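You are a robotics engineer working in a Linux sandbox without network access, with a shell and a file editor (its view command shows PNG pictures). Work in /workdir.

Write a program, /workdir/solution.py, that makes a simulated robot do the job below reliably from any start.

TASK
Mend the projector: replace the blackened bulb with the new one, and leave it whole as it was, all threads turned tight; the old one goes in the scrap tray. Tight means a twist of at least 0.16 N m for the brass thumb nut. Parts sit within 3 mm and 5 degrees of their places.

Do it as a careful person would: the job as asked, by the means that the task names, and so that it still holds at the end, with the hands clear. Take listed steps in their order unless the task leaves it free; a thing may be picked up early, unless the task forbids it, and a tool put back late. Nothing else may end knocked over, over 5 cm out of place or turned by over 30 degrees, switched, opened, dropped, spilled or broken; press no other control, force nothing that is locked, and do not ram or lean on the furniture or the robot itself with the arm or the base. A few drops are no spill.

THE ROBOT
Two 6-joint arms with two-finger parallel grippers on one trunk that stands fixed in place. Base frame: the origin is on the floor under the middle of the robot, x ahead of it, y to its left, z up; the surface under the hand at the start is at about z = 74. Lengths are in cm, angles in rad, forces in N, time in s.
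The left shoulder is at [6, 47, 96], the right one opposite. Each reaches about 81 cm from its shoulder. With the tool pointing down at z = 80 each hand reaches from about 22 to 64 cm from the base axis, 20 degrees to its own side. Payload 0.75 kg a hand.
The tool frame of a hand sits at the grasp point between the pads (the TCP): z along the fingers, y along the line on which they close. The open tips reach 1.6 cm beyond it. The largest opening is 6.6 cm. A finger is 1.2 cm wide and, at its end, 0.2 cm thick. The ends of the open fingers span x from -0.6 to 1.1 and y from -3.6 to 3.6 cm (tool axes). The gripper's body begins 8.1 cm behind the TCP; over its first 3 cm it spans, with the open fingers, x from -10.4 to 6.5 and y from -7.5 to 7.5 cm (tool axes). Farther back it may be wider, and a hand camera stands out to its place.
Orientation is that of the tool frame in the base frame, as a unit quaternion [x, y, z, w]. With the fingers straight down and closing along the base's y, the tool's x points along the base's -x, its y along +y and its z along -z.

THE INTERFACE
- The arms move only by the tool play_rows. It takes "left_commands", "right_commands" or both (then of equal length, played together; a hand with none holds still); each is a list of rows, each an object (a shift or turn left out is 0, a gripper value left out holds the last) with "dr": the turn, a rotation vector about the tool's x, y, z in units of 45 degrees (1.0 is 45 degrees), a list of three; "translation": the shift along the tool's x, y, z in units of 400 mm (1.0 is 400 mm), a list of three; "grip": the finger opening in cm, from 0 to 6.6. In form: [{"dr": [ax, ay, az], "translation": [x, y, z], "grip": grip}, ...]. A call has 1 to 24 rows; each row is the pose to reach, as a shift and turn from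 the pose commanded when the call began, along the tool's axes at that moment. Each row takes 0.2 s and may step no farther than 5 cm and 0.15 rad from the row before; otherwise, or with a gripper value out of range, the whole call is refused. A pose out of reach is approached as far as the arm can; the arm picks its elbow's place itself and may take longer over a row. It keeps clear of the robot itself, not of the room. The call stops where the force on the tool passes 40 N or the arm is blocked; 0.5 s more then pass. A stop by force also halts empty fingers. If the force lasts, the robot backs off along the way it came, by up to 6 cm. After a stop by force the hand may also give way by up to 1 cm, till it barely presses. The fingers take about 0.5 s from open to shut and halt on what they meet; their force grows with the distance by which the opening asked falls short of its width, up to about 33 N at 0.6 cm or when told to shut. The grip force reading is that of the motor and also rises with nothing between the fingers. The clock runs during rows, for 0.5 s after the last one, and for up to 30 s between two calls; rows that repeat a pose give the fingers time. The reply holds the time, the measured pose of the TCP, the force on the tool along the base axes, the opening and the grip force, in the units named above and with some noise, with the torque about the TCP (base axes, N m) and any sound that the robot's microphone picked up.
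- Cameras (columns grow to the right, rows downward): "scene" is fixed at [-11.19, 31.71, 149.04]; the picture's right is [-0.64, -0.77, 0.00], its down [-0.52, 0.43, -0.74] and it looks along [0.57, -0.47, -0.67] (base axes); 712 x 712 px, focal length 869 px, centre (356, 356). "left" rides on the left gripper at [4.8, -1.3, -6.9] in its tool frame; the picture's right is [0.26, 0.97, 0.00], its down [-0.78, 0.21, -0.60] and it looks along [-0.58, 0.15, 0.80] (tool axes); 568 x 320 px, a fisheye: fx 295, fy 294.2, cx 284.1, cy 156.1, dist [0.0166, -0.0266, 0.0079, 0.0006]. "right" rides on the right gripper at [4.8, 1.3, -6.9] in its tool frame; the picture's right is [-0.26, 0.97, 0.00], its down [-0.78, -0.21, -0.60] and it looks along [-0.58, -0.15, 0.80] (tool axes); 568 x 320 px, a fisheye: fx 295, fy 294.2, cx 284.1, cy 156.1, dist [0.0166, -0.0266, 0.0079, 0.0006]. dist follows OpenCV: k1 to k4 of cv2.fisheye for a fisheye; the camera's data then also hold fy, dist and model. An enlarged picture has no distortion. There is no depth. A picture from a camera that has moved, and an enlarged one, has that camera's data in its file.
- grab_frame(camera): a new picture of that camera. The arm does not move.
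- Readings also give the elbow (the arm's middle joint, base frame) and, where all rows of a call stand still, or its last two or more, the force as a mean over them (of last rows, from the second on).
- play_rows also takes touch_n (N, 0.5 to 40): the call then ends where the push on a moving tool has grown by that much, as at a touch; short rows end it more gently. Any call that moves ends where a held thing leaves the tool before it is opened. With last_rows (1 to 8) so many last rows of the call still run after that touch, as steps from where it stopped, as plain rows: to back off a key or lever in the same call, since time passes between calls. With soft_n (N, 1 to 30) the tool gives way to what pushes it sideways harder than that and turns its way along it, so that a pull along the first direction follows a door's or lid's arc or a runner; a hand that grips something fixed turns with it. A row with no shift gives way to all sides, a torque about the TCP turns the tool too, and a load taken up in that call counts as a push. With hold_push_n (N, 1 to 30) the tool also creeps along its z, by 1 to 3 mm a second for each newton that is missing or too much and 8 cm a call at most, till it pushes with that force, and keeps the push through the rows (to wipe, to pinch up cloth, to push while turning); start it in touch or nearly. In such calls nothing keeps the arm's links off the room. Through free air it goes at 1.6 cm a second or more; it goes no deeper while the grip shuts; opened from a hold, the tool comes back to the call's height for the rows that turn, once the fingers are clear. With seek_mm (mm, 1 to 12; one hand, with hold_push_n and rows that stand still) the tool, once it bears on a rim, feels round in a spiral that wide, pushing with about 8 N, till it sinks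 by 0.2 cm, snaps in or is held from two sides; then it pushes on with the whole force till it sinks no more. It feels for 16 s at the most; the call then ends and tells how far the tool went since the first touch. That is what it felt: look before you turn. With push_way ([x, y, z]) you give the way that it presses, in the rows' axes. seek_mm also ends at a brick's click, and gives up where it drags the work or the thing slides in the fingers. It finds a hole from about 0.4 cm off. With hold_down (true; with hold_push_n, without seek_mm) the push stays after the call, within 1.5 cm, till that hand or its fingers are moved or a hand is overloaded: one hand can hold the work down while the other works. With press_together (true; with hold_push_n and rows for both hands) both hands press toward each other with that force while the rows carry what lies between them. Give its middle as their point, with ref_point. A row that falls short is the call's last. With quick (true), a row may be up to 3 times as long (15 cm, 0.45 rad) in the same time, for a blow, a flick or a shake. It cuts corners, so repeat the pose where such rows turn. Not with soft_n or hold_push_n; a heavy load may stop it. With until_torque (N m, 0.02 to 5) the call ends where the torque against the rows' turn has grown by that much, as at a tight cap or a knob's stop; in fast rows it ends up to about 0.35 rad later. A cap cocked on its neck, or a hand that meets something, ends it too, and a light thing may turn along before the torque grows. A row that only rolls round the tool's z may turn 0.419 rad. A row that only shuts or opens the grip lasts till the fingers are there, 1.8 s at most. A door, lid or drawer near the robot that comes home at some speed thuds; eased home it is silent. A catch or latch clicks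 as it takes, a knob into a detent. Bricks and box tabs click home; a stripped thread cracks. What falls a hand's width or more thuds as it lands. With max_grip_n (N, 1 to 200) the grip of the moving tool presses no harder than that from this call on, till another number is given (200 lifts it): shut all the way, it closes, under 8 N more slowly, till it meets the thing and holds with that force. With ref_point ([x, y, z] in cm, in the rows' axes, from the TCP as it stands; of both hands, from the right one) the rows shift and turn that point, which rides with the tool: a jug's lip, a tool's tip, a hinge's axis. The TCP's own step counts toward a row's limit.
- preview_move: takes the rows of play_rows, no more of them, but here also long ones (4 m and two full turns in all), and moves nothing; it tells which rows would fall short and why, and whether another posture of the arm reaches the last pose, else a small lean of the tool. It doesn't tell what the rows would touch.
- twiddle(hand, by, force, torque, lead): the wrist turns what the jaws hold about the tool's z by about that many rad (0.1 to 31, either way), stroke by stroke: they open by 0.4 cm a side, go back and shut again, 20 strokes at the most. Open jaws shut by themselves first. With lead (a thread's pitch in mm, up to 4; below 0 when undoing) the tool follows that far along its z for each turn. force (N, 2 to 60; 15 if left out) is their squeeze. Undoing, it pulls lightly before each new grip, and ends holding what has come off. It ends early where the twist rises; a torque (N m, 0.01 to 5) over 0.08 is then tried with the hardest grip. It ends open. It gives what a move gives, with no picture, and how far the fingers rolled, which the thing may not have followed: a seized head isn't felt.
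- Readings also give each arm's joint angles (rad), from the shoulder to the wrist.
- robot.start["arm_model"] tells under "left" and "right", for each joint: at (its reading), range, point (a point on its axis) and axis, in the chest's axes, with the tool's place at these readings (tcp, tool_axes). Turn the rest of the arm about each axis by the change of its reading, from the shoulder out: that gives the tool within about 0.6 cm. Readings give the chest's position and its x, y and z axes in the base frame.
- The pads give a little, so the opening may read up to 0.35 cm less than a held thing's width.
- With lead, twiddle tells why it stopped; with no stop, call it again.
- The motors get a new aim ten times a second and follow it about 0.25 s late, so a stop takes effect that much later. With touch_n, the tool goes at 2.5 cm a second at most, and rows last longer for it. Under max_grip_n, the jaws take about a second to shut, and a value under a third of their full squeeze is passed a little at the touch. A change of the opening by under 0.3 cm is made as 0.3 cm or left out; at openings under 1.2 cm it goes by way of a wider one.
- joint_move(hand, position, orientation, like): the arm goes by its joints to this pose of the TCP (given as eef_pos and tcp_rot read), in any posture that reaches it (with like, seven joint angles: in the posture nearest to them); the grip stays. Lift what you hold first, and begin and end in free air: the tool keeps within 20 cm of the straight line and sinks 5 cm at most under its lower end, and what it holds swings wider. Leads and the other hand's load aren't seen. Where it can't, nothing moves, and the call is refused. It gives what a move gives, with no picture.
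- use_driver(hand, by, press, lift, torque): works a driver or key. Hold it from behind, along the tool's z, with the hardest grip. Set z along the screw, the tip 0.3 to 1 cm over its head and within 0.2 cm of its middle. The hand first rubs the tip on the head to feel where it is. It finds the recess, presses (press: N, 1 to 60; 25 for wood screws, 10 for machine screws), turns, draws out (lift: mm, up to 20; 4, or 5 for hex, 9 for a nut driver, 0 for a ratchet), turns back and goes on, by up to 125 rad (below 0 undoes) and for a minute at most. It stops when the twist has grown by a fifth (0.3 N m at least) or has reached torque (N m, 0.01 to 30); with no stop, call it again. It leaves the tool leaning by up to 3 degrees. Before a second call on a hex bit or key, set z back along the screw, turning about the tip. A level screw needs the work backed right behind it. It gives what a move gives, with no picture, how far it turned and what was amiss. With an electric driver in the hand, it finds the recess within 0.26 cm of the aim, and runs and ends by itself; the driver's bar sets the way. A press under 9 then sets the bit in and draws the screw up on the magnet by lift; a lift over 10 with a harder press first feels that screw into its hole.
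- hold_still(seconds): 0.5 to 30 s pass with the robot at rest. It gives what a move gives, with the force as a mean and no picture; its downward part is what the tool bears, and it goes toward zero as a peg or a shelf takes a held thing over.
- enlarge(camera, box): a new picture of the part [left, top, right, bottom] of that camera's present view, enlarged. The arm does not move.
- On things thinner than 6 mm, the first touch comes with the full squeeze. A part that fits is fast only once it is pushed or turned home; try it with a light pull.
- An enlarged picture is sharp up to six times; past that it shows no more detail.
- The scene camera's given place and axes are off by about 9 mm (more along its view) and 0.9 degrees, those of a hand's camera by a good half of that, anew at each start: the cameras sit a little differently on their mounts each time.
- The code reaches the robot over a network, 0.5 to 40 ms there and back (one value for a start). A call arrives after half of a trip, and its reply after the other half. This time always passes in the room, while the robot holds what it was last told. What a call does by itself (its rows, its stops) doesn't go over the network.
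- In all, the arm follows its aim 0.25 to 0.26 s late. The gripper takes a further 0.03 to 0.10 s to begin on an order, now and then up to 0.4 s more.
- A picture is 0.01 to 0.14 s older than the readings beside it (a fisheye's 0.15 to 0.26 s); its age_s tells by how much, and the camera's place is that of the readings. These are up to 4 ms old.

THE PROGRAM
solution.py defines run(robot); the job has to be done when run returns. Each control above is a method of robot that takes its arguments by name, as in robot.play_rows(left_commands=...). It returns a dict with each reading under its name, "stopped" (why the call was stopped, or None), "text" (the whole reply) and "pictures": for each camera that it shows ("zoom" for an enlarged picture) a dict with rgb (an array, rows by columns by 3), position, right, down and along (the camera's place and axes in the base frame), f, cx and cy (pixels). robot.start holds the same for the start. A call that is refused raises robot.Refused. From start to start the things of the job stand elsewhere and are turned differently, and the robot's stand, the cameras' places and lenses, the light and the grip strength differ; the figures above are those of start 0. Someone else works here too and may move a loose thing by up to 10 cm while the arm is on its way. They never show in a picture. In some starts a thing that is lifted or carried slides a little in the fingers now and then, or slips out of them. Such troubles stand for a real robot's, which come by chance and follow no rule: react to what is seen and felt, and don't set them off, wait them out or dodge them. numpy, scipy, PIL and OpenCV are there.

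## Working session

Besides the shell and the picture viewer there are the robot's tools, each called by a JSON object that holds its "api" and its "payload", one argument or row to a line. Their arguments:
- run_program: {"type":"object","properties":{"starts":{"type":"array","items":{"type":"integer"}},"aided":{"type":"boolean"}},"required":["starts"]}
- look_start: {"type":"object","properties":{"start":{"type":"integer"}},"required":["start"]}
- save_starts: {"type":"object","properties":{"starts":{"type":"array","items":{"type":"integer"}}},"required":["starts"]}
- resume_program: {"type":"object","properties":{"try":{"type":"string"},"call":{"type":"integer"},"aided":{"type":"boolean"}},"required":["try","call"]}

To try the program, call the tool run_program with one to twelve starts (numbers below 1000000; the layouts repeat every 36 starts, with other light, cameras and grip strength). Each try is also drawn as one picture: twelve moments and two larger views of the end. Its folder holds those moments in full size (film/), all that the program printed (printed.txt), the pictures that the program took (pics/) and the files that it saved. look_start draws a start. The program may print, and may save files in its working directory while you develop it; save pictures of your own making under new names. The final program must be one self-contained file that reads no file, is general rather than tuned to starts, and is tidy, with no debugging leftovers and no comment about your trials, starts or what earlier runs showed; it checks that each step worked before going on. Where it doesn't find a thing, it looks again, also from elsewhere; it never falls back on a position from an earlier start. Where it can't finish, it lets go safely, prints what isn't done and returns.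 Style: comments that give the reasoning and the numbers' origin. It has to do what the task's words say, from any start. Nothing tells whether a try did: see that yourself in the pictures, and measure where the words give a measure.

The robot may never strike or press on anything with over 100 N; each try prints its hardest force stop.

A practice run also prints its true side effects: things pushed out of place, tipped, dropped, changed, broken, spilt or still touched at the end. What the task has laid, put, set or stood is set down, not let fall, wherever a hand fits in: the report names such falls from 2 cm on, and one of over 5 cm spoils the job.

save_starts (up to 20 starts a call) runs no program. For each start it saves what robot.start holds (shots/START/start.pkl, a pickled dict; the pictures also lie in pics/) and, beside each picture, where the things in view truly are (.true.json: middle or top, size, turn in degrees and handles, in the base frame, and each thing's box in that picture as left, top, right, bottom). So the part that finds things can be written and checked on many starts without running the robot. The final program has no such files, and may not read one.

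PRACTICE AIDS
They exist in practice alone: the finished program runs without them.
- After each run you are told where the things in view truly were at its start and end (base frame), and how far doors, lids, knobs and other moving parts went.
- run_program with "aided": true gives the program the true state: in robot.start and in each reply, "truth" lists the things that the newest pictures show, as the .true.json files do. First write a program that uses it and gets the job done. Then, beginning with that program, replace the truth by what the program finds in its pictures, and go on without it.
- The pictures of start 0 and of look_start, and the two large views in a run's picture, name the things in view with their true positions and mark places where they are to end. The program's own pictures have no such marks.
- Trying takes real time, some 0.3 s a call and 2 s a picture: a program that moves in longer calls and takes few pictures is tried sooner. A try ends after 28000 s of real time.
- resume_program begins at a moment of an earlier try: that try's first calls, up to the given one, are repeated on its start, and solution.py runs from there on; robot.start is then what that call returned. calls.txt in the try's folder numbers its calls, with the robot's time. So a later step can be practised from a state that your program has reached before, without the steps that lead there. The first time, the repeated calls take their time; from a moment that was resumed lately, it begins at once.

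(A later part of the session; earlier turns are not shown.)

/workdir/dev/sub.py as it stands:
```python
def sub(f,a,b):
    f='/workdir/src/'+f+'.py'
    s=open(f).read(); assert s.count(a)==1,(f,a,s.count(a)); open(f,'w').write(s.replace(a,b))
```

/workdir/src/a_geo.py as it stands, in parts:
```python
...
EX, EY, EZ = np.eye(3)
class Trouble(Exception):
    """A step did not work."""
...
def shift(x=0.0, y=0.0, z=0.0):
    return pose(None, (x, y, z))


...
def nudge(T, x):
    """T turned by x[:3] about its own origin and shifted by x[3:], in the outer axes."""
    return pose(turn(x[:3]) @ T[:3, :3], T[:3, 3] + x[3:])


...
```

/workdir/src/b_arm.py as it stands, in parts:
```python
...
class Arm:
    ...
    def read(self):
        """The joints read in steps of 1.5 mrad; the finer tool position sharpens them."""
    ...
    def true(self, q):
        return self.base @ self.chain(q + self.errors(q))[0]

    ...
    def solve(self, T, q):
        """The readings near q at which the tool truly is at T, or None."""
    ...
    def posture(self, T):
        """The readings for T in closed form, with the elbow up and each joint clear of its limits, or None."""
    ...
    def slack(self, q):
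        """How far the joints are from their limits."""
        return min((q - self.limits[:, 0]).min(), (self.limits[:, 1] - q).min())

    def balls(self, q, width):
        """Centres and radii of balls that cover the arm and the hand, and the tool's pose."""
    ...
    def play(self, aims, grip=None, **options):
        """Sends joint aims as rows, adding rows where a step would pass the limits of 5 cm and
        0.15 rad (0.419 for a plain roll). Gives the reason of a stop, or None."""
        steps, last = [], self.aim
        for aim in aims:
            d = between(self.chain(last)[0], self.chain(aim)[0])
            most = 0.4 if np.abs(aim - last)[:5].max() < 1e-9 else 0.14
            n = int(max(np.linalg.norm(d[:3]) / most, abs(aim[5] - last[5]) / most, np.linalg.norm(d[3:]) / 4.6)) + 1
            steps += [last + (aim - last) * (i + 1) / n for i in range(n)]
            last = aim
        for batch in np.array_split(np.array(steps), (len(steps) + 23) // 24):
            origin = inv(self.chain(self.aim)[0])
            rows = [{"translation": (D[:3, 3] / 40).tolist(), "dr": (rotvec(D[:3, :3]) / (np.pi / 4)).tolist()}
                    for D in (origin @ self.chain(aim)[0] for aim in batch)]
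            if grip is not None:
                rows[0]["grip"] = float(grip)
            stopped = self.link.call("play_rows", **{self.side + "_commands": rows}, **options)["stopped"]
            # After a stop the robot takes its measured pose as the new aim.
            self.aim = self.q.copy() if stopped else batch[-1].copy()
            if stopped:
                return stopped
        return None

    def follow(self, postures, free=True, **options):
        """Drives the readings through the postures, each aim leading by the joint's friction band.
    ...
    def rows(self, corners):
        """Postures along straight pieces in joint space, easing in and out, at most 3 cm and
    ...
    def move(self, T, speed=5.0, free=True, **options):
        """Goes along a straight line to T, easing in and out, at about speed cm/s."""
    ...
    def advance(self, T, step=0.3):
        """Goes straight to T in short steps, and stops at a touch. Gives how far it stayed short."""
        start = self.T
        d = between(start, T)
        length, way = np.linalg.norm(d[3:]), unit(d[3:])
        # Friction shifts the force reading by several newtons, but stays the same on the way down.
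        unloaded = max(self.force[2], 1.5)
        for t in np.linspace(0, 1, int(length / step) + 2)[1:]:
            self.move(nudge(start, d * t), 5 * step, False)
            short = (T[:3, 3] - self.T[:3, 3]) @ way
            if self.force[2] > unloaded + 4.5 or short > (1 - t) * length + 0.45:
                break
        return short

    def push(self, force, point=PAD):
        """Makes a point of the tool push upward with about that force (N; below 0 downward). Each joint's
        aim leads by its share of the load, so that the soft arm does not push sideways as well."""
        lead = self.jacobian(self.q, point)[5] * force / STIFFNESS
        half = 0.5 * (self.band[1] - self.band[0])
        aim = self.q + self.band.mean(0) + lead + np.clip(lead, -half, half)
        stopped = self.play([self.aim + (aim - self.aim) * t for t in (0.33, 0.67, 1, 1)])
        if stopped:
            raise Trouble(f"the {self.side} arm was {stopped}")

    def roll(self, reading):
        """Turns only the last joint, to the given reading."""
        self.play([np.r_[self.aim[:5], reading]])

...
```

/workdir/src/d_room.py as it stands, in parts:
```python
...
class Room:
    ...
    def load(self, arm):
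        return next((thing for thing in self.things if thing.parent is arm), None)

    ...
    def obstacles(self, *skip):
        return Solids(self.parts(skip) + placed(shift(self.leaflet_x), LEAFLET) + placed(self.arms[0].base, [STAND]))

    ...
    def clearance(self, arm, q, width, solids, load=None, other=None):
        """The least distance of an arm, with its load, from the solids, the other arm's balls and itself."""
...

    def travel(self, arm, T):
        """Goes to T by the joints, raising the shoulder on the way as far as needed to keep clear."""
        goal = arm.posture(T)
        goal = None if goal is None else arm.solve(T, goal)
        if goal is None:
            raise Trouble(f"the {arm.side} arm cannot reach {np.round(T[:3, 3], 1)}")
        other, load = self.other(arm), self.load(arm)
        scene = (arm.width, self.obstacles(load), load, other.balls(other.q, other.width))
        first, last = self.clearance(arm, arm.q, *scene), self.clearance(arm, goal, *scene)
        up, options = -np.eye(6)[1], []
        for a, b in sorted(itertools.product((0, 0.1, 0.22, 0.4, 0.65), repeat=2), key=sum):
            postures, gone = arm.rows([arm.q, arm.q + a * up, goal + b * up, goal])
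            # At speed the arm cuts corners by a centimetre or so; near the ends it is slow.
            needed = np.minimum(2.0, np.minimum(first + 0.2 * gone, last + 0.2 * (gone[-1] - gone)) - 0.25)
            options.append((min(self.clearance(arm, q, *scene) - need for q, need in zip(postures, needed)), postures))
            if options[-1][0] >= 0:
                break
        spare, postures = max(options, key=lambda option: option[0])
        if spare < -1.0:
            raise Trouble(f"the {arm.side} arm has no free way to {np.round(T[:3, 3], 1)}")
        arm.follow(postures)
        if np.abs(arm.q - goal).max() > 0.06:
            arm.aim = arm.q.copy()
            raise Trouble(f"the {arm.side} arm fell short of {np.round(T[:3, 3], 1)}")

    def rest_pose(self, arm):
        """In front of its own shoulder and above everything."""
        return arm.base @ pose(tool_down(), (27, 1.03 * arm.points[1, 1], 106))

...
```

```bash
cd /workdir && cat src/f_job.py
```

```text
# ------------------------------------------------------------------ the job

STROKE = 2.85  # the last joint turns the nut between these readings, plus and minus
THREAD = 0.78  # cm that the nut rises till it is off, at a pitch of 1 mm


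class Job(Handler):
    """The steps. Each goes on from whatever state it finds, so that it can be called again after trouble."""

    def recall(self, *things):
        for thing in things:
            if thing.lost:
                self.find(thing)

    def holder(self, thing):
        return thing.parent if thing.parent in self.arms else None

    def seats(self, thing):
        seat = [(0.0, self.projector.T @ thing.seat)]
        return seat if thing is self.cover else spins(seat)

    # The nut.

    def round_nut(self, arm, roll, above=0.0):
        """The most upright pose with the pads round the nut and the last joint at the reading roll; and its lean."""
        point = apply(self.nut.T, (0, 0, 0.7 + above))
        home = heading(arm.shoulder - point)
        for lean in np.arange(0, 30, 0.5) * DEG:
            frame = pose(tipped(home, lean), point)
            q = arm.posture(frame @ pads_at((0, 0, 0), home + np.pi, CENTRED))
            if q is not None:
                return frame @ pads_at((0, 0, 0), home + np.pi - arm.clockwise * (roll - q[5]), CENTRED), lean
        return None, np.inf

    def come_to_nut(self, way):
        """Brings the fingers of the better placed arm round the nut, ready to turn it (way 1 tightens)."""
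        self.recall(self.projector)
        arm = min(self.arms, key=lambda arm: self.round_nut(arm, 0)[1] + (1.5 * DEG if arm.side == "right" else 0))
        roll = -way * arm.clockwise * STROKE
        self.rest(self.other(arm))
        self.travel(arm, self.round_nut(arm, roll, 1 + HOVER)[0])
        if not self.sight(self.look(arm, OPEN), self.nut, 2.0):
            self.projector.lost = True
            raise Trouble("the projector is not where it was")
        arm.grip(GRASPS["nut"][0].opening)
        arm.move(self.round_nut(arm, roll, 1.5)[0])
        self.sight(self.look(arm), self.nut, 0.4)
        arm.settle(self.round_nut(arm, roll, 1.5)[0], across=0.1)
        if arm.advance(self.round_nut(arm, roll)[0], 0.5) > 0.45:
            raise Trouble("the fingers met something short of the nut")
        return arm

    def grip_nut(self, arm, squeeze):
        """Centres the pads on the nut, so that they do not shove the projector, and shuts them."""
        if not self.sight(self.look(arm), self.nut, 0.5):
            self.projector.lost = True
            raise Trouble("the nut is not where it was")
        arm.settle(self.round_nut(arm, arm.q[5])[0], across=0.1)
        self.pinch(arm, self.nut, GRASPS["nut"][0], squeeze)

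    def nut_height(self):
        return self.nut.local[2, 3] - self.cover.local[2, 3]

    def turn_nut(self, arm, angle, **options):
        """Turns the gripped nut by an angle (above 0 tightens), and reckons how far that moved it along the stud."""
        before = arm.q[5]
        middle = apply(inv(arm.T) @ self.nut.T, (0, 0, 0.7)) * [1, 0, 1]
        stopped = arm.spin(before + angle * arm.clockwise, middle, **options)
        turns = (arm.q[5] - before) * arm.clockwise / (2 * np.pi)
        self.nut.local[2, 3] += np.clip(self.nut_height() - 0.1 * turns, 0, THREAD) - self.nut_height()
        return stopped

    def wind_back(self, arm, way):
        arm.grip(GRASPS["nut"][0].opening)
        arm.roll(-way * arm.clockwise * STROKE)

    def unscrew(self):
        nut = self.nut
        if nut.parent is not self.projector:
            return
        arm = self.come_to_nut(-1)
        for stroke in range(16):
            # Only breaking it loose takes a hard grip; a light one drags the projector less.
            self.grip_nut(arm, 26 if self.nut_height() < 0.1 else nut.squeeze)
            self.turn_nut(arm, -STROKE - arm.q[5] * arm.clockwise)
            if self.nut_height() > THREAD - 0.02:
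                # A pull of 1 cm makes about 6 N: too little to lift the projector by a nut that still holds.
                start = arm.T
                arm.move(shift(0, 0, 1.0) @ start, 2.0, False)
                if arm.T[2, 3] - start[2, 3] > 0.65:
                    nut.local[2, 3] += arm.T[2, 3] - start[2, 3]
                    return self.lift(arm, nut)
                arm.move(start, 2.0, False)
            self.wind_back(arm, -1)
        raise Trouble("the nut does not come off")

    # Cover, glass and nut, off and on.

    def park(self, thing, wish):
        if thing.parent is None:
            return self.recall(thing)
        self.recall(self.projector)
        spots = self.spots(thing, wish)
        goals = spots[:150] if thing is self.cover else spins(spots, 30)
        if not self.holder(thing):
            self.take(self.plan(thing, GRASPS[thing.name], goals), thing)
        arm = self.holder(thing)
        self.set_down(arm, self.carry(arm, goals, HOVER))

    def put_back(self, thing, leeway):
        projector = self.projector
        self.recall(projector, thing)
        if not self.holder(thing):
            plan = self.plan(thing, GRASPS[thing.name], self.seats(thing), thing.lift)
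            if plan.arm and thing is not self.nut:
                # The load will hide the seat, so the empty hand looks at it first, from where it will let go.
                _, goal = self.cheapest(plan.arm, thing, self.seats(thing), plan.grasp, thing.lift)
                self.rest(self.other(plan.arm))
                self.travel(plan.arm, shift(0, 0, 6.5) @ goal @ plan.grasp.T)
                self.sight_projector(plan.arm, True)
            self.take(plan, thing)
        arm = self.holder(thing)
        goal = inv(projector.T) @ self.carry(arm, self.seats(thing), thing.lift)
        if thing is self.nut:
            self.sight_projector(arm, True)
        self.insert(arm, goal, leeway)
        self.let_go(arm, thing.grasp)

    def sight_projector(self, arm, needed):
        if not self.sight(self.look(arm, OPEN), self.projector, 1.5) and needed:
            self.projector.lost = True
            raise Trouble("the projector is not where it was")

    # The bulbs.

    def hold_down(self, arm):
        """Presses the lamp plate beside the stud with shut fingers. Unheld, the projector lifts at 11 N."""
        home, solids, options = heading(arm.shoulder - self.projector.T[:3, 3]), self.obstacles(), []
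        for x, lean, swing, yaw in itertools.product((-1.5, 1.5), (35, 43, 50, 57), (-30, -15, 0, 15, 30), range(0, 360, 30)):
            T = pose(tipped(home + swing * DEG, lean * DEG) @ tool_down(yaw * DEG), apply(self.projector.T, (x, -0.75, 0))) @ shift(*-PAD)
            T = shift(0, 0, self.projector.T[2, 3] + 0.6 - apply(T, finger_pair(0))[:, 2].min()) @ T
            # The other hand will need the room over the bulb.
            room = np.hypot(*(apply(T, BODY) - self.old.T[:3, 3])[:, :2].T).min()
            if room > 7:
                options.append((self.strain(arm, T, 0, solids, 14) + 25 / room, T))
        cost, T = min(options, key=lambda option: option[0], default=(np.inf, None))
        if cost == np.inf:
            raise Trouble(f"the {arm.side} hand cannot hold the projector down")
        local = inv(self.projector.T) @ T
        self.rest(self.other(arm))
        self.travel(arm, T @ shift(0, 0, -6))
        self.sight_projector(arm, False)
        arm.grip(0, 5)
        arm.move(shift(0, 0, 0.6) @ self.projector.T @ local, 4.0)
        arm.settle(shift(0, 0, 0.6) @ self.projector.T @ local, across=0.12)
        if arm.advance(shift(0, 0, -1.5) @ self.projector.T @ local) < 0.2:
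            raise Trouble("the fingers did not meet the lamp plate")
        self.pressing = arm
        arm.push(-14)

    def stop_pressing(self):
        arm, self.pressing = self.pressing, None
        if arm:
            arm.push(0)
            arm.move(shift(0, 0, 1) @ arm.T, 2.0, False)
            arm.move(arm.T @ shift(0, 0, -5), 5.0, False)

    def pull_old(self):
        bulb, grasps = self.old, GRASPS["standing bulb"]
        if bulb.parent is not self.projector:
            return
        self.recall(self.projector, self.tray)
        goals = spins(self.sloping(self.tray_places()), 20)
        puller = self.plan(bulb, grasps, goals).arm or self.plan(bulb, grasps).arm or self.arms[0]
        self.hold_down(self.other(puller))
        plan = self.plan(bulb, grasps, goals)
        self.approach(plan if plan.arm else self.plan(bulb, grasps), bulb)
        self.pinch(puller, bulb, grasps[0], 28)
        start, seated = puller.T, inv(puller.T) @ bulb.T
        for force in range(8, 37, 4):
            puller.push(force)
            if puller.T[2, 3] - start[2, 3] > 1.6:
                break
        else:
            puller.push(0)
            raise Trouble("the old bulb does not come out")
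        bulb.parent, bulb.local = puller, pinched(seated)
        puller.move(shift(0, 0, max(bulb.lift, puller.T[2, 3] - start[2, 3])) @ start, 4.0, False)
        self.stop_pressing()
        self.check_load(puller)

    def relay(self, bulb, grasps, goals, lift):
        """Lays a bulb where a hand can take it on to the goals."""
        stations = self.way_stations(bulb, grasps, goals, lift)
        if not self.holder(bulb):
            plan = self.plan(bulb, GRASPS["lying bulb"], spins(stations))
            # The leaflet mostly stands well behind its bound, and it is light.
            if plan.arm is None:
                self.leaflet_x += 3
                plan = self.plan(bulb, GRASPS["lying bulb"], spins(stations))
            self.take(plan, bulb)
        arm = self.holder(bulb)
        self.set_down(arm, self.carry(arm, spins(stations) + spins(self.sloping(stations), 20), HOVER))
        self.recall(bulb)

    def scrap_old(self):
        bulb, tray = self.old, self.tray
        self.recall(tray, bulb)
        for _ in range(3):
            if not self.holder(bulb):
                if self.in_tray(bulb.T):
                    return
                plan = self.plan(bulb, GRASPS["lying bulb"], spins(self.tray_places()))
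                self.take(plan, bulb)
            arm = self.holder(bulb)
            goals = spins(self.tray_places()) + spins(self.sloping(self.tray_places()))
            if self.cheapest(arm, bulb, goals, bulb.grasp._replace(T=inv(bulb.local)), HOVER)[1] is None:
                self.relay(bulb, GRASPS["lying bulb"], spins(self.tray_places()), HOVER)
                continue
            goal = inv(tray.T) @ self.carry(arm, goals, HOVER + 1.5)
            if not self.sight(self.look(arm), tray, 1.5):
                self.find(tray)
                goals = spins(self.tray_places()) + spins(self.sloping(self.tray_places()))
                goal = inv(tray.T) @ self.carry(arm, goals, HOVER + 1.5)
            self.set_down(arm, tray.T @ goal)
            self.recall(bulb)
        if not self.in_tray(bulb.T):
            raise Trouble("the old bulb is not in the tray")

    def stand_new(self):
        bulb, grasps, projector = self.new, GRASPS["bulb to stand"], self.projector
        self.recall(projector, bulb)
        if not self.holder(bulb):
            plan = self.plan(bulb, grasps, self.seats(bulb), bulb.lift)
            # At this cost the fingers would pass within about 2 mm of something.
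            if plan.cost > 6:
                self.relay(bulb, grasps, self.seats(bulb), bulb.lift)
                plan = self.plan(bulb, grasps, self.seats(bulb), bulb.lift)
            self.take(plan, bulb)
        arm = self.holder(bulb)
        goal = inv(projector.T) @ self.carry(arm, self.seats(bulb), bulb.lift)
        self.sight_projector(arm, True)
        self.insert(arm, goal, 0.9)
        self.let_go(arm, bulb.grasp)

    def press_new(self):
        bulb = self.new
        self.recall(self.projector)
        plan = self.plan(bulb, GRASPS["standing bulb"])
        self.approach(plan, bulb)
        self.pinch(plan.arm, bulb, plan.grasp, 28)
        self.link.heard = ""
        for force in range(8, 33, 4):
            plan.arm.push(-force)
            if "click" in self.link.heard:
                break
        plan.arm.push(0)
        self.let_go(plan.arm, plan.grasp)
        if "click" not in self.link.heard:
            raise Trouble("the new bulb did not click")
        bulb.local = bulb.seat

    def tighten(self):
        raise Trouble("not written")

    # The whole.

    def recover(self):
        """After trouble: empty hands open a little and back off, and a load is raised."""
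        self.stop_pressing()
        for arm in self.arms:
            if arm.T[2, 3] < 95:
                if self.load(arm) is None:
                    arm.grip(min(arm.width + 1.2, OPEN))
                arm.move(shift(0, 0, 1.5) @ arm.T if self.load(arm) else arm.T @ shift(0, 0, -4), 3.0, False)

    def steps(self):
        nut, cover, glass = self.nut, self.cover, self.glass
        # The parts are set down at the board's far end, out of the way of bulbs and tray.
        return [("find the projector", self.survey),
                ("find the tray and the new bulb", lambda: self.recall(self.tray, self.new)),
                ("unscrew the nut", self.unscrew),
                ("set the nut aside", lambda: self.park(nut, (-6, 36))),
                ("set the cover aside", lambda: self.park(cover, (6, 30))),
                ("set the heat glass aside", lambda: self.park(glass, (-6, 29))),
                ("pull the old bulb", self.pull_old),
                ("lay the old bulb in the tray", self.scrap_old),
                ("stand the new bulb in the socket", self.stand_new),
                ("press the new bulb home", self.press_new),
                ("put the heat glass back", lambda: self.put_back(glass, 0.3)),
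                ("put the cover back", lambda: self.put_back(cover, 0.35)),
                ("put the nut on the stud", lambda: self.put_back(nut, 0.92)),
                ("turn the nut tight", self.tighten)]
```

```bash
cd /workdir && cat dev/l.py dev/o.py dev/m1.py dev/m2.py | head -120; grep -n "STOP\|TROUBLE" runs/016_start*/trace.txt | cut -c1-200
```

```text
import pickle,sys,numpy as np
np.set_printoptions(precision=2,suppress=True,linewidth=220)
run,side,a,b=sys.argv[1],sys.argv[2],int(sys.argv[3]),int(sys.argv[4])
off=int(sys.argv[5]) if len(sys.argv)>5 else 0
L=pickle.load(open(f'/workdir/runs/{run}/log.pkl','rb'))
for i,(n,kw,d) in enumerate(L):
    k=i+1+off
    if not a<=k<=b: continue
    e=d['est'][side]; T=e['T']; pad=T[:3,:3]@[0.43,0,1.5]+T[:3,3]
    if n=='grab_frame': print(k,'pic',[x for x in d if 'joint' in x]); continue
    if side+'_commands' not in kw and n=='play_rows': continue
    aim=L[min(i+1,len(L)-1)][2]['est'][side]['aim']
    o={k:(len(v) if isinstance(v,list) else v) for k,v in kw.items()}
    print(k,f"{d['time_s']:.1f}",' '.join(f'{k[:3]}={v}' for k,v in o.items()),pad,'q',np.round(e['q']*1000).astype(int),'daim',np.round((aim-e['aim'])*1000).astype(int),'lag',np.round((aim-e['q'])*1000).astype(int),'F',d[side+'_contact_force'],'Mz',d[side+'_wrist_torque'][2],'w',d[side+'_gripper_width'],d[side+'_finger_force'],d['stopped'] or '')
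# o.py COLS SCALE run:call,call ... -> overlay of the logged best fit (green good, magenta bad)
exec(open('/workdir/dev/v.py').read())
def room_at(v,d):
    room=Room(FakeRobot(0)); N={t.name:t for t in room.things}
    for a in room.arms:
        e=d['est'][a.side]; a.mount=e['mount']; a.width=e['width']; a.q=e['q']; a.base=np.eye(4); a.base=e['T']@inv(a.T)
    for n,T,p in d['things']:
        t=N[n]
        if T is None: t.local=None; t.parent=None
        else: t.set(T,None if p is None else N.get(p) or room.arms[p=='right'])
    return room,N
def load(run,calls):
    L=pickle.load(open(f'/workdir/runs/{run}/log.pkl','rb'))
    off=int(open(f'/workdir/runs/{run}/trace.txt').readline().split()[0][1:])
    fs={int(f.split('/')[-1].split('_')[0]):f for f in glob.glob(f'/workdir/runs/{run}/pics/*.png')}
    fs=[fs[k] for k in sorted(fs) if k>0]
    cs=[(i+1+off,n,kw,d) for i,(n,kw,d) in enumerate(L) if d['pictures']]
    for f,(i,n,kw,d) in zip(fs[-len(cs):],cs):
        if calls is not None and i not in calls: continue
        p=dict(list(d['pictures'].values())[0]); p['rgb']=np.array(Image.open(f).convert('RGB'))
        v=View(p); v.raw=p["rgb"]; v.cam=kw['camera']; v.call=i; v.extra=d['extra']; v.truth=d.get('truth'); v.run=run; v.d=d
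        room,N=room_at(v,d); a=room.arms[v.cam=='right']; v.arm=a
        v.T=a.T@a.mount; v.mask=a.finger_mask()
        yield v,room,N
def show(room,v,th,T,tag,s=1):
    im=cv2.resize(bright(v),None,fx=s,fy=s,interpolation=cv2.INTER_CUBIC)
    E=moved(T,room.visible(th,T,v.T[:3,3]))
    if len(E):
        m,n,ok,seen=find_edges(v,E,v.T,2); r=np.abs(((v.project(E[:,:3])-m)*n).sum(1)); g=ok&(r<1.2)
        draw(im,v,E[g,:3],(0,255,0),s,1); draw(im,v,E[seen&~g,:3],(255,0,255),s,1)
    return label(im,tag)
def crop(im,v,T,s,w,h):
    u=(v.project(T[:3,3])*s).astype(int); x=int(np.clip(u[0]-w//2,0,im.shape[1]-w)); y=int(np.clip(u[1]-h//2,0,im.shape[0]-h))
    return im[y:y+h,x:x+w].copy()
if __name__=='__main__':
    cols,s=int(sys.argv[1]),float(sys.argv[2]); ims=[]
    for a in sys.argv[3:]:
        run,calls=a.split(':')
        for v,room,N in load(run,[int(c) for c in calls.split(',')]):
            if not v.extra: ims.append(label(bright(v),f'{run} {v.call}')); continue
            n,T,good,shown,score,tag=max(v.extra,key=lambda e:e[2]*e[4]); tag=f'{run[4:]} {v.call} {n} {good}/{shown} {score:.2f}'
            im=show(room,v,N[n],T,tag,s)
            ims.append(im if s==1 else label(crop(im,v,T,s,400,320),tag))
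    sheet(ims,cols)
exec(open('/workdir/dev/o.py').read().split("if __name__")[0])
NAMES = {'projector': ('projector', (0, 9.8, 2.6)), 'cover': ('louvred cover', (0, 2.8, -4.9)), 'nut': ('brass thumb nut', (0, 0, .75)), 'heat glass': ('green heat glass', (0, 0, -4.3)),
         'old bulb': ('blackened bulb', (0, 0, 0)), 'new bulb': ('new bulb', (0, 0, 0)), 'tray': ('scrap tray', (0, 0, 1.1))}
def origin(run):
    s=int(run.split('start')[1])%36; return np.array(truths(s)['brass thumb nut']['centre'])*[1,1,0]
def true_of(v,name):
    for t in v.truth or []:
        if t['name']==NAMES[name][0] and 'centre' in t: return np.array(t['centre'])-origin(v.run),t
    return None,None
def best_true(v,name):
    c,t=true_of(v,name)
    if c is None: return None
    E=[e for e in v.extra if e[0]==name and np.linalg.norm(apply(e[1],NAMES[name][1])-c)<0.8]
    return max(E,key=lambda e:e[2]*e[4]) if E else None
RUNS=[r.split('/')[-1] for r in sorted(glob.glob('/workdir/runs/01[46]*'))]
if __name__=='__main__':
  for name in ('new bulb','old bulb'):
    for run in RUNS:
        L=pickle.load(open(f'/workdir/runs/{run}/log.pkl','rb'))
        calls=[i+1 for i,e in enumerate(L) if any(x[0]==name for x in e[2]['extra'])]
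        for v,room,N in load(run,calls):
            e=best_true(v,name)
            if e is None: continue
            th=N[name]; T=e[1]; sig=th.spread if e[5]=='match' else np.array([.03,.03,.03,.3,.3,.15])
            fit=room.fit(th,v,T,sig,0.1); T=fit.T; eye=v.T[:3,3]
            E=room.visible(th,T,eye); W=moved(T,E); m,n,ok,seen=find_edges(v,W,v.T,3)
            px=v.f[0]/np.linalg.norm(W[:,:3]-eye,axis=1); r=((m-v.project(W[:,:3]))*n).sum(1)/px
            z=E[:,2]; ax=np.abs(E[:,5])>0.9; rr=np.hypot(E[:,0],E[:,1])
            G={'base':ax&(z<-2.4),'foot':~ax&(z<-3.7),'collar':ax&(z>-2.4)&(z<-1.85),'seam':~ax&(abs(z+1.85)<.01),'glass':ax&(z>-1.8)&(z<2),'g2':ax&(z>2)&(z<2.55),'dome':(z>2.55)&(z<3.3),'tip':z>3.3}
            print(run[4:],v.call,name[:3],f'{px.mean():.0f}px/cm {fit.good}/{fit.shown} {fit.score:.2f}',' '.join(f'{k} {np.mean(np.clip(r[g&ok],-.2,.2)):+.2f}({(g&ok).sum()})' for k,g in G.items() if (g&ok).sum()>2))
exec(open('/workdir/dev/m1.py').read().split("if __name__")[0])
# re-match what was matched (once per picture), from the state before; list the weakest
name=sys.argv[1]; runs=[r.split('/')[-1] for a in sys.argv[2:] for r in sorted(glob.glob('/workdir/runs/'+a))]
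R=[]
for run in runs:
    L=pickle.load(open(f'/workdir/runs/{run}/log.pkl','rb')); off=int(open(f'/workdir/runs/{run}/trace.txt').readline().split()[0][1:])
    calls=[i+1+off for i,e in enumerate(L) if len(e[2]['extra'])==1 and e[2]['extra'][0][0]==name]
    for v,room,N in load(run,calls):
        th=N[name]; e=v.extra[0]
        if e[5]=='match': fit=room.match(th,v,room.levelled(th,th.T),1.0,th.spread)
        else:
            a=v.arm; fit=room.fit(th,v,inv(a.T)@e[1],np.array([0.7 * DEG, 4 * DEG, 1.2 * DEG, 0.3, 0.06, 0.3]),0.2,a.T)
        c,t=true_of(v,name); err=np.zeros(3) if c is None else apply(fit.T,NAMES[name][1])-c
        kids=''.join(t.name[0] for t in room.things if t.parent is th)
        R.append((fit.share*fit.score,f'{run[4:]} {v.call} {e[5]} {kids} {fit.good}/{fit.shown} {fit.score:.2f}',err,show(room,v,th,fit.T,f'{run[4:]} {v.call} {fit.good}/{fit.shown} {fit.score:.2f}'),kids))
R.sort(key=lambda r:r[0])
for r in R[:25]: print(r[1],r[2])
print(len(R),'median',np.median([r[0] for r in R]),'rms err',np.sqrt(np.mean([r[2]**2 for r in R],0)))
sheet([r[3] for r in R[:12]],3)
runs/016_start1/trace.txt:165:[275 532s] TROUBLE the left arm has no free way to [-6.8 29.8 84.6]
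runs/016_start1/trace.txt:166:[275 532s] TROUBLE the left arm has no free way to [-6.8 29.8 84.6]
runs/016_start18/trace.txt:89:[83 168s] TROUBLE the nut is not where it was
runs/016_start18/trace.txt:105:    say('TROUBLE', e); print('trouble', name, e); job.recover()
runs/016_start20/trace.txt:142:[245 482s] STOP play_rows stopped in row 14 (left hand): the held thing left the tool; the commanded pose is now the measured one
runs/016_start20/trace.txt:143:[245 482s] TROUBLE the left arm was stopped in row 14 (left hand): the held thing left the tool; the commanded pose is now the measured one
runs/016_start20/trace.txt:144:[245 482s] TROUBLE the left arm has no free way to [-6.  30.3 84.7]
runs/016_start3/trace.txt:122:[201 384s] TROUBLE the heat glass is not where it was
runs/016_start3/trace.txt:282:[359 689s] TROUBLE the new bulb is not where it was
runs/016_start3/trace.txt:318:[372 726s] TROUBLE the new bulb is not where it was
runs/016_start4/trace.txt:63:[68 138s] TROUBLE the nut is not where it was
runs/016_start4/trace.txt:79:    say('TROUBLE', e); print('trouble', name, e); job.recover()
runs/016_start6/trace.txt:64:[56 119s] TROUBLE the fingers met something short of the nut
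runs/016_start6/trace.txt:180:[302 560s] TROUBLE the left arm has no free way to [-15.5  53.4 106.1]
runs/016_start6/trace.txt:181:[305 566s] TROUBLE the left arm has no free way to [-15.5  53.4 106.1]
```

```bash
cd /workdir && python3 dev/l.py 016_start20 left 240 247 | cut -c1-260; python3 - <<'E'
import pickle
L=pickle.load(open('/workdir/runs/016_start20/log.pkl','rb'))
print(L[244][2]['text'][:900]); print(len(L[244][1]['left_commands']))
E
cat runs/016_start20/printed.txt | head -30; ls runs/016_start20
```

```text
240 471.3 lef=4 [ 0.17  4.11 87.33] q [ 710  320 1732   47 1087 -401] daim [  0   8   6   1 -14  -1] lag [-7  0  1  4 -4 -1] F [0.8, 0.0, 2.5] Mz -0.03 w 6.19 0.1 
241 472.7 lef=4 [ 0.18  4.11 86.82] q [ 710  328 1737   48 1073 -401] daim [  1   8   6  -4 -14   6] lag [-5 -1  1  0 -4  5] F [0.4, -1.4, 1.4] Mz 0.03 w 6.19 0.2 
242 474.0 lef=4 [ 0.16  4.12 86.35] q [ 710  335 1745   49 1058 -401] daim [  0   8   6   1 -13  -1] lag [-5  0  0  0 -2  5] F [0.1, -0.3, 2.8] Mz -0.02 w 6.19 0.1 
243 475.4 lef=4 [ 0.23  4.06 85.88] q [ 710  347 1745   49 1049 -403] daim [  3   8   5   1 -13  -1] lag [-1 -3  5  1 -6  5] F [0.4, -0.9, 1.8] Mz -0.04 w 6.19 0.1 
244 477.3 lef=2 max=14.0 [ 0.18  4.09 85.71] q [ 710  350 1745   49 1049 -403] daim [0 0 0 0 0 0] lag [-2 -7  5  0 -6  5] F [-1.0, 0.7, 1.3] Mz 0.0 w 4.2 11.9 
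245 481.5 lef=14 [ 0.04  4.14 94.77] q [ 710  234 1592   46 1326 -394] daim [0 0 0 0 0 0] lag [  -1  110  158    4 -283   -3] F [-0.5, 0.0, -0.2] Mz 0.01 w 1.88 0.1 stopped in row 14 (left hand): the held thing left the tool; the commanded pose is now the meas
time_s: 481.5
left_eef_pos: [36.98, 19.23, 96.27]
left_tcp_rot: [0.519, 0.855, -0.021, -0.009]
left_contact_force: [-0.5, 0.0, -0.2]
left_wrist_torque: [-0.06, -0.11, 0.01]
left_gripper_width: 1.88
left_finger_force: 0.1
left_joint angles: [0.709, 0.234, 0.0, 1.592, 0.045, 1.326, -0.394]
left_elbow: [15.69, 38.72, 123.79]
right_eef_pos: [27.01, -47.41, 106.15]
right_tcp_rot: [0.001, 0.999, 0.036, 0.03]
right_contact_force: [-1.0, 0.1, -1.3]
right_wrist_torque: [0.02, -0.08, -0.01]
right_gripper_width: 6.61
right_finger_force: 0.2
right_joint angles: [-0.093, -0.531, 0.0, 2.063, 0.077, 1.557, -0.091]
right_elbow: [-4.0, -46.11, 124.92]
left joints allow a turn about the tool's z of: [2.618, -3.316]
chest position: [-0.01, -0.01, 96.01]
chest axes: [[1.0, 0.0, 0.0], [0.0, 1.0, 0.0], [0.0, 0.0, 1.0]]
stopped in row 14 (left hand): the held thing left the tool; the commanded pose is now the 
14
trouble set the heat glass aside the left arm was stopped in row 14 (left hand): the held thing left the tool; the commanded pose is now the measured one
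trouble set the heat glass aside the left arm has no free way to [-6.  30.3 84.7]
calls.txt
film
film.png
log.pkl
pics
printed.txt
s0_0.state
s1_69.state
s2_75.state
s3_180.state
s4_194.state
s5_226.state
solution.py
trace.txt
```

```bash
cd /workdir && cat > /tmp/e1.py <<'E'
exec(open('dev/sub.py').read())
sub('b_arm','''            last = aim
        for batch in''','''            last = aim
        # The joints take half a second to come to rest, and a picture is a quarter of a second old.
        steps += [last] * 2
        for batch in''')
sub('b_arm','''        for t in np.linspace(0, 1, int(length / step) + 2)[1:]:
            self.move(nudge(start, d * t), 5 * step, False)
            short = (T[:3, 3] - self.T[:3, 3]) @ way
            if self.force[2] > unloaded + 4.5 or short > (1 - t) * length + 0.45:
                break''','''        for t in np.r_[np.linspace(0, 1, int(length / step) + 2)[1:], 1]:
            self.move(nudge(start, d * t), 5 * step, False)
            short = (T[:3, 3] - self.T[:3, 3]) @ way
            if self.force[2] > unloaded + 4.5 or short > (1 - t) * length + 0.9 or short < 0.12:
                break''')
sub('b_arm','''for t in (0.33, 0.67, 1, 1)])''','''for t in (0.33, 0.67, 1)])''')
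sub('b_arm','''        """Turns only the last joint, to the given reading."""
        self.play([np.r_[self.aim[:5], reading]])''','''        """Turns only the last joint, to the given reading, easing in and out so that the soft wrist does not swing."""
        start = self.aim[5]
        t = np.linspace(0, 1, int(abs(reading - start) / 0.27) + 3)[1:]
        self.play([np.r_[self.aim[:5], angle] for angle in start + (reading - start) * t * t * (3 - 2 * t)])''')
old=open('src/d_room.py').read(); a=old.index('    def travel(self'); b=old.index('    def rest_pose')
new='''    def ways_out(self, arm, start, scene):
        """Straight ways from a posture, upward or back along the tool, that bring the arm no nearer
        to anything: lists of postures 1 cm apart. The first is to stay."""
        T, least = arm.true(start), min(self.clearance(arm, start, *scene), 1.0) - 0.2
        ways = [[start]]
        for direction in (EZ, -T[:3, 2]):
            way = [start]
            for step in range(1, 13):
                q = arm.solve(shift(*direction * step) @ T, way[-1])
                if q is None or arm.slack(q) < -0.08 or self.clearance(arm, q, *scene) < least:
                    break
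                way = way + [q]
                ways += [way] * (step in (3, 7, 12))
        return ways

    def route(self, arm, goal):
        """A free way to a posture: slowly straight out, by the joints with the shoulder raised as far
        as needed, and slowly straight in. Gives the postures of these three legs, or None."""
        other, load = self.other(arm), self.load(arm)
        scene = (arm.width, self.obstacles(load), load, other.balls(other.q, other.width))
        raises, up = (0, 0.1, 0.22, 0.4, 0.65), -np.eye(6)[1]
        options = itertools.product(self.ways_out(arm, arm.q, scene), self.ways_out(arm, goal, scene), raises, raises)
        for out, into, a, b in sorted(options, key=lambda o: (len(o[0]) + len(o[1])) / 25 + o[2] + o[3])[:500]:
            postures, gone = arm.rows([out[-1], out[-1] + a * up, into[-1] + b * up, into[-1]])
            first, last = self.clearance(arm, out[-1], *scene), self.clearance(arm, into[-1], *scene)
            # At speed the arm cuts corners by a centimetre or so; near the ends it is slow.
            needed = np.minimum(2.0, np.minimum(first + 0.2 * gone, last + 0.2 * (gone[-1] - gone)) - 0.25)
            if all(self.clearance(arm, q, *scene) >= need for q, need in zip(postures, needed)):
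                return out[1:], postures, into[-2::-1]
        return None

    def travel(self, arm, T):
        goal = arm.posture(T)
        goal = None if goal is None else arm.solve(T, goal)
        legs = None if goal is None else self.route(arm, goal)
        if legs is None:
            raise Trouble(f"the {arm.side} arm has no free way to {np.round(T[:3, 3], 1)}")
        for postures in legs:
            if len(postures):
                arm.follow(postures)
        if np.abs(arm.q - goal).max() > 0.06:
            arm.aim = arm.q.copy()
            raise Trouble(f"the {arm.side} arm fell short of {np.round(T[:3, 3], 1)}")

'''
open('src/d_room.py','w').write(old[:a]+new+old[b:])
E
python3 /tmp/e1.py; cat dev/v.py; sed -i 's/read().split("if __name__")\[0\]/read().rsplit("\\nif __name__",1)[0]/' dev/m1.py dev/m2.py; head -1 dev/m1.py dev/m2.py
```

```text
import sys,pickle,json,glob,time,numpy as np,cv2
from PIL import Image
for _f in ('a_geo','b_arm','c_things','d_room','e_job','f_job'):
    try: exec(compile(open(f'/workdir/src/{_f}.py').read(),_f,'exec'))
    except FileNotFoundError: pass
np.set_printoptions(precision=2,suppress=True,linewidth=200)
def shots(run,only=None):
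    L=pickle.load(open(f'/workdir/runs/{run}/log.pkl','rb'))
    fs=[f for f in sorted(glob.glob(f'/workdir/runs/{run}/pics/*.png'),key=lambda f:int(f.split('/')[-1].split('_')[0])) if '/000_' not in f]
    cs=[(i+1,n,kw,d) for i,(n,kw,d) in enumerate(L) if d['pictures']]
    out={}
    for f,(i,n,kw,d) in zip(fs[-len(cs):],cs):
        k=int(f.split('/')[-1].split('_')[0])
        if only and k not in only: continue
        p=dict(list(d['pictures'].values())[0]); p['rgb']=np.array(Image.open(f).convert('RGB'))
        v=View(p); v.raw=p["rgb"]; v.cam=kw['camera']; v.call=i; v.est=d['est']; v.truth=d.get('truth'); v.kind=n; v.extra=d.get('extra')
        if v.cam!='scene':
            e=d['est'][v.cam]; v.T=e['T']@e['mount']
            if n=='grab_frame':
                a=Arm.__new__(Arm); a.lens=v; a.width=e['width']; a.mount=e['mount']; v.mask=a.finger_mask()
        out[k]=v
    return out
def bright(v,g=0.6): return (255*(v.raw/255.)**g).astype(np.uint8)
def draw(im,v,P,col=(0,255,255),s=1,r=1,T=None):
    for u in v.project(P,T):
        if np.all(np.abs(u)<5000): cv2.circle(im,tuple(int(x) for x in (u+.5)*s*16-8),int(r*16),col,-1,cv2.LINE_AA,4)
def sheet(ims,cols,name='a',q=88):
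    h=max(i.shape[0] for i in ims); w=max(i.shape[1] for i in ims); rows=(len(ims)+cols-1)//cols
    S=np.zeros((rows*h,cols*w,3),np.uint8)
    for k,i in enumerate(ims): S[k//cols*h:k//cols*h+i.shape[0],k%cols*w:k%cols*w+i.shape[1]]=i
    Image.fromarray(S).save(f'/workdir/pics/{name}.jpg',quality=q)
def label(im,t): cv2.putText(im,str(t),(3,13),0,0.45,(0,255,0),1,cv2.LINE_AA); return im
class FakeRobot:
    class Refused(Exception): pass
    def __init__(s,n): s.start=pickle.load(open(f'/workdir/shots/{n}/start.pkl','rb'))
def truths(s):
    T={}
    for c in ['scene','left','right']:
        for t in json.load(open(f'/workdir/shots/{s}/pics/000_{c}.true.json'))['things']:
            if 'centre' in t: T[t['name']]=t
    return T
==> dev/m1.py <==
exec(open('/workdir/dev/o.py').read().rsplit("\nif __name__",1)[0])

==> dev/m2.py <==
exec(open('/workdir/dev/m1.py').read().rsplit("\nif __name__",1)[0])
```

```bash
cd /workdir && time python3 dev/m2.py projector '016*' 2>&1 | cut -c1-120
```

```text
start4 68 match cnho 51/139 0.77 [ 1.16 -0.2   0.1 ]
start18 83 match cnho 57/138 0.77 [ 0.76 -0.27 -0.15]
start6 280 match o 45/83 0.68 [-0.04  0.18  0.16]
start1 256 match ho 93/179 0.85 [-0.2   0.07 -0.2 ]
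start1 259 match ho 101/176 0.81 [-0.16  0.07 -0.11]
start3 201 match ho 107/200 0.90 [-0.17  0.07 -0.19]
start3 227 match ho 114/195 0.86 [-0.07  0.07 -0.08]
start20 231 match ho 123/198 0.81 [ 0.07 -0.   -0.11]
start20 228 match ho 125/200 0.83 [-0.17  0.05 -0.06]
start6 283 match o 45/72 0.86 [-0.05  0.15  0.08]
start3 224 match ho 127/200 0.88 [-0.16 -0.05 -0.14]
start1 172 match cnho 95/130 0.80 [ 0.89 -0.07 -0.01]
start1 153 match cnho 90/134 0.87 [ 0.79 -0.06 -0.04]
start3 112 match cnho 99/146 0.87 [ 0.39 -0.    0.01]
start3 261 match o 48/69 0.86 [0.02 0.49 0.07]
start6 233 match ho 88/125 0.86 [-0.09  0.09 -0.2 ]
start3 86 match cnho 99/145 0.89 [ 0.13 -0.   -0.07]
start1 181 match cnho 94/126 0.83 [0.18 0.02 0.02]
start20 100 match cnho 113/149 0.82 [ 0.66 -0.04  0.06]
start6 168 match cnho 83/117 0.88 [ 0.49  0.03 -0.03]
start6 159 match cnho 81/118 0.91 [ 0.52 -0.01 -0.06]
start20 171 match cnho 113/153 0.85 [ 0.51 -0.01  0.07]
start20 133 match cnho 122/151 0.79 [0.02 0.01 0.06]
start20 86 match cnho 112/143 0.81 [ 0.04 -0.01  0.05]
start6 236 match ho 114/151 0.85 [-0.1   0.07 -0.16]
89 median 0.6899380986735344 rms err [0.47 0.1  0.08]
real	0m38.183s
user	1m3.517s
sys	0m2.472s
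```

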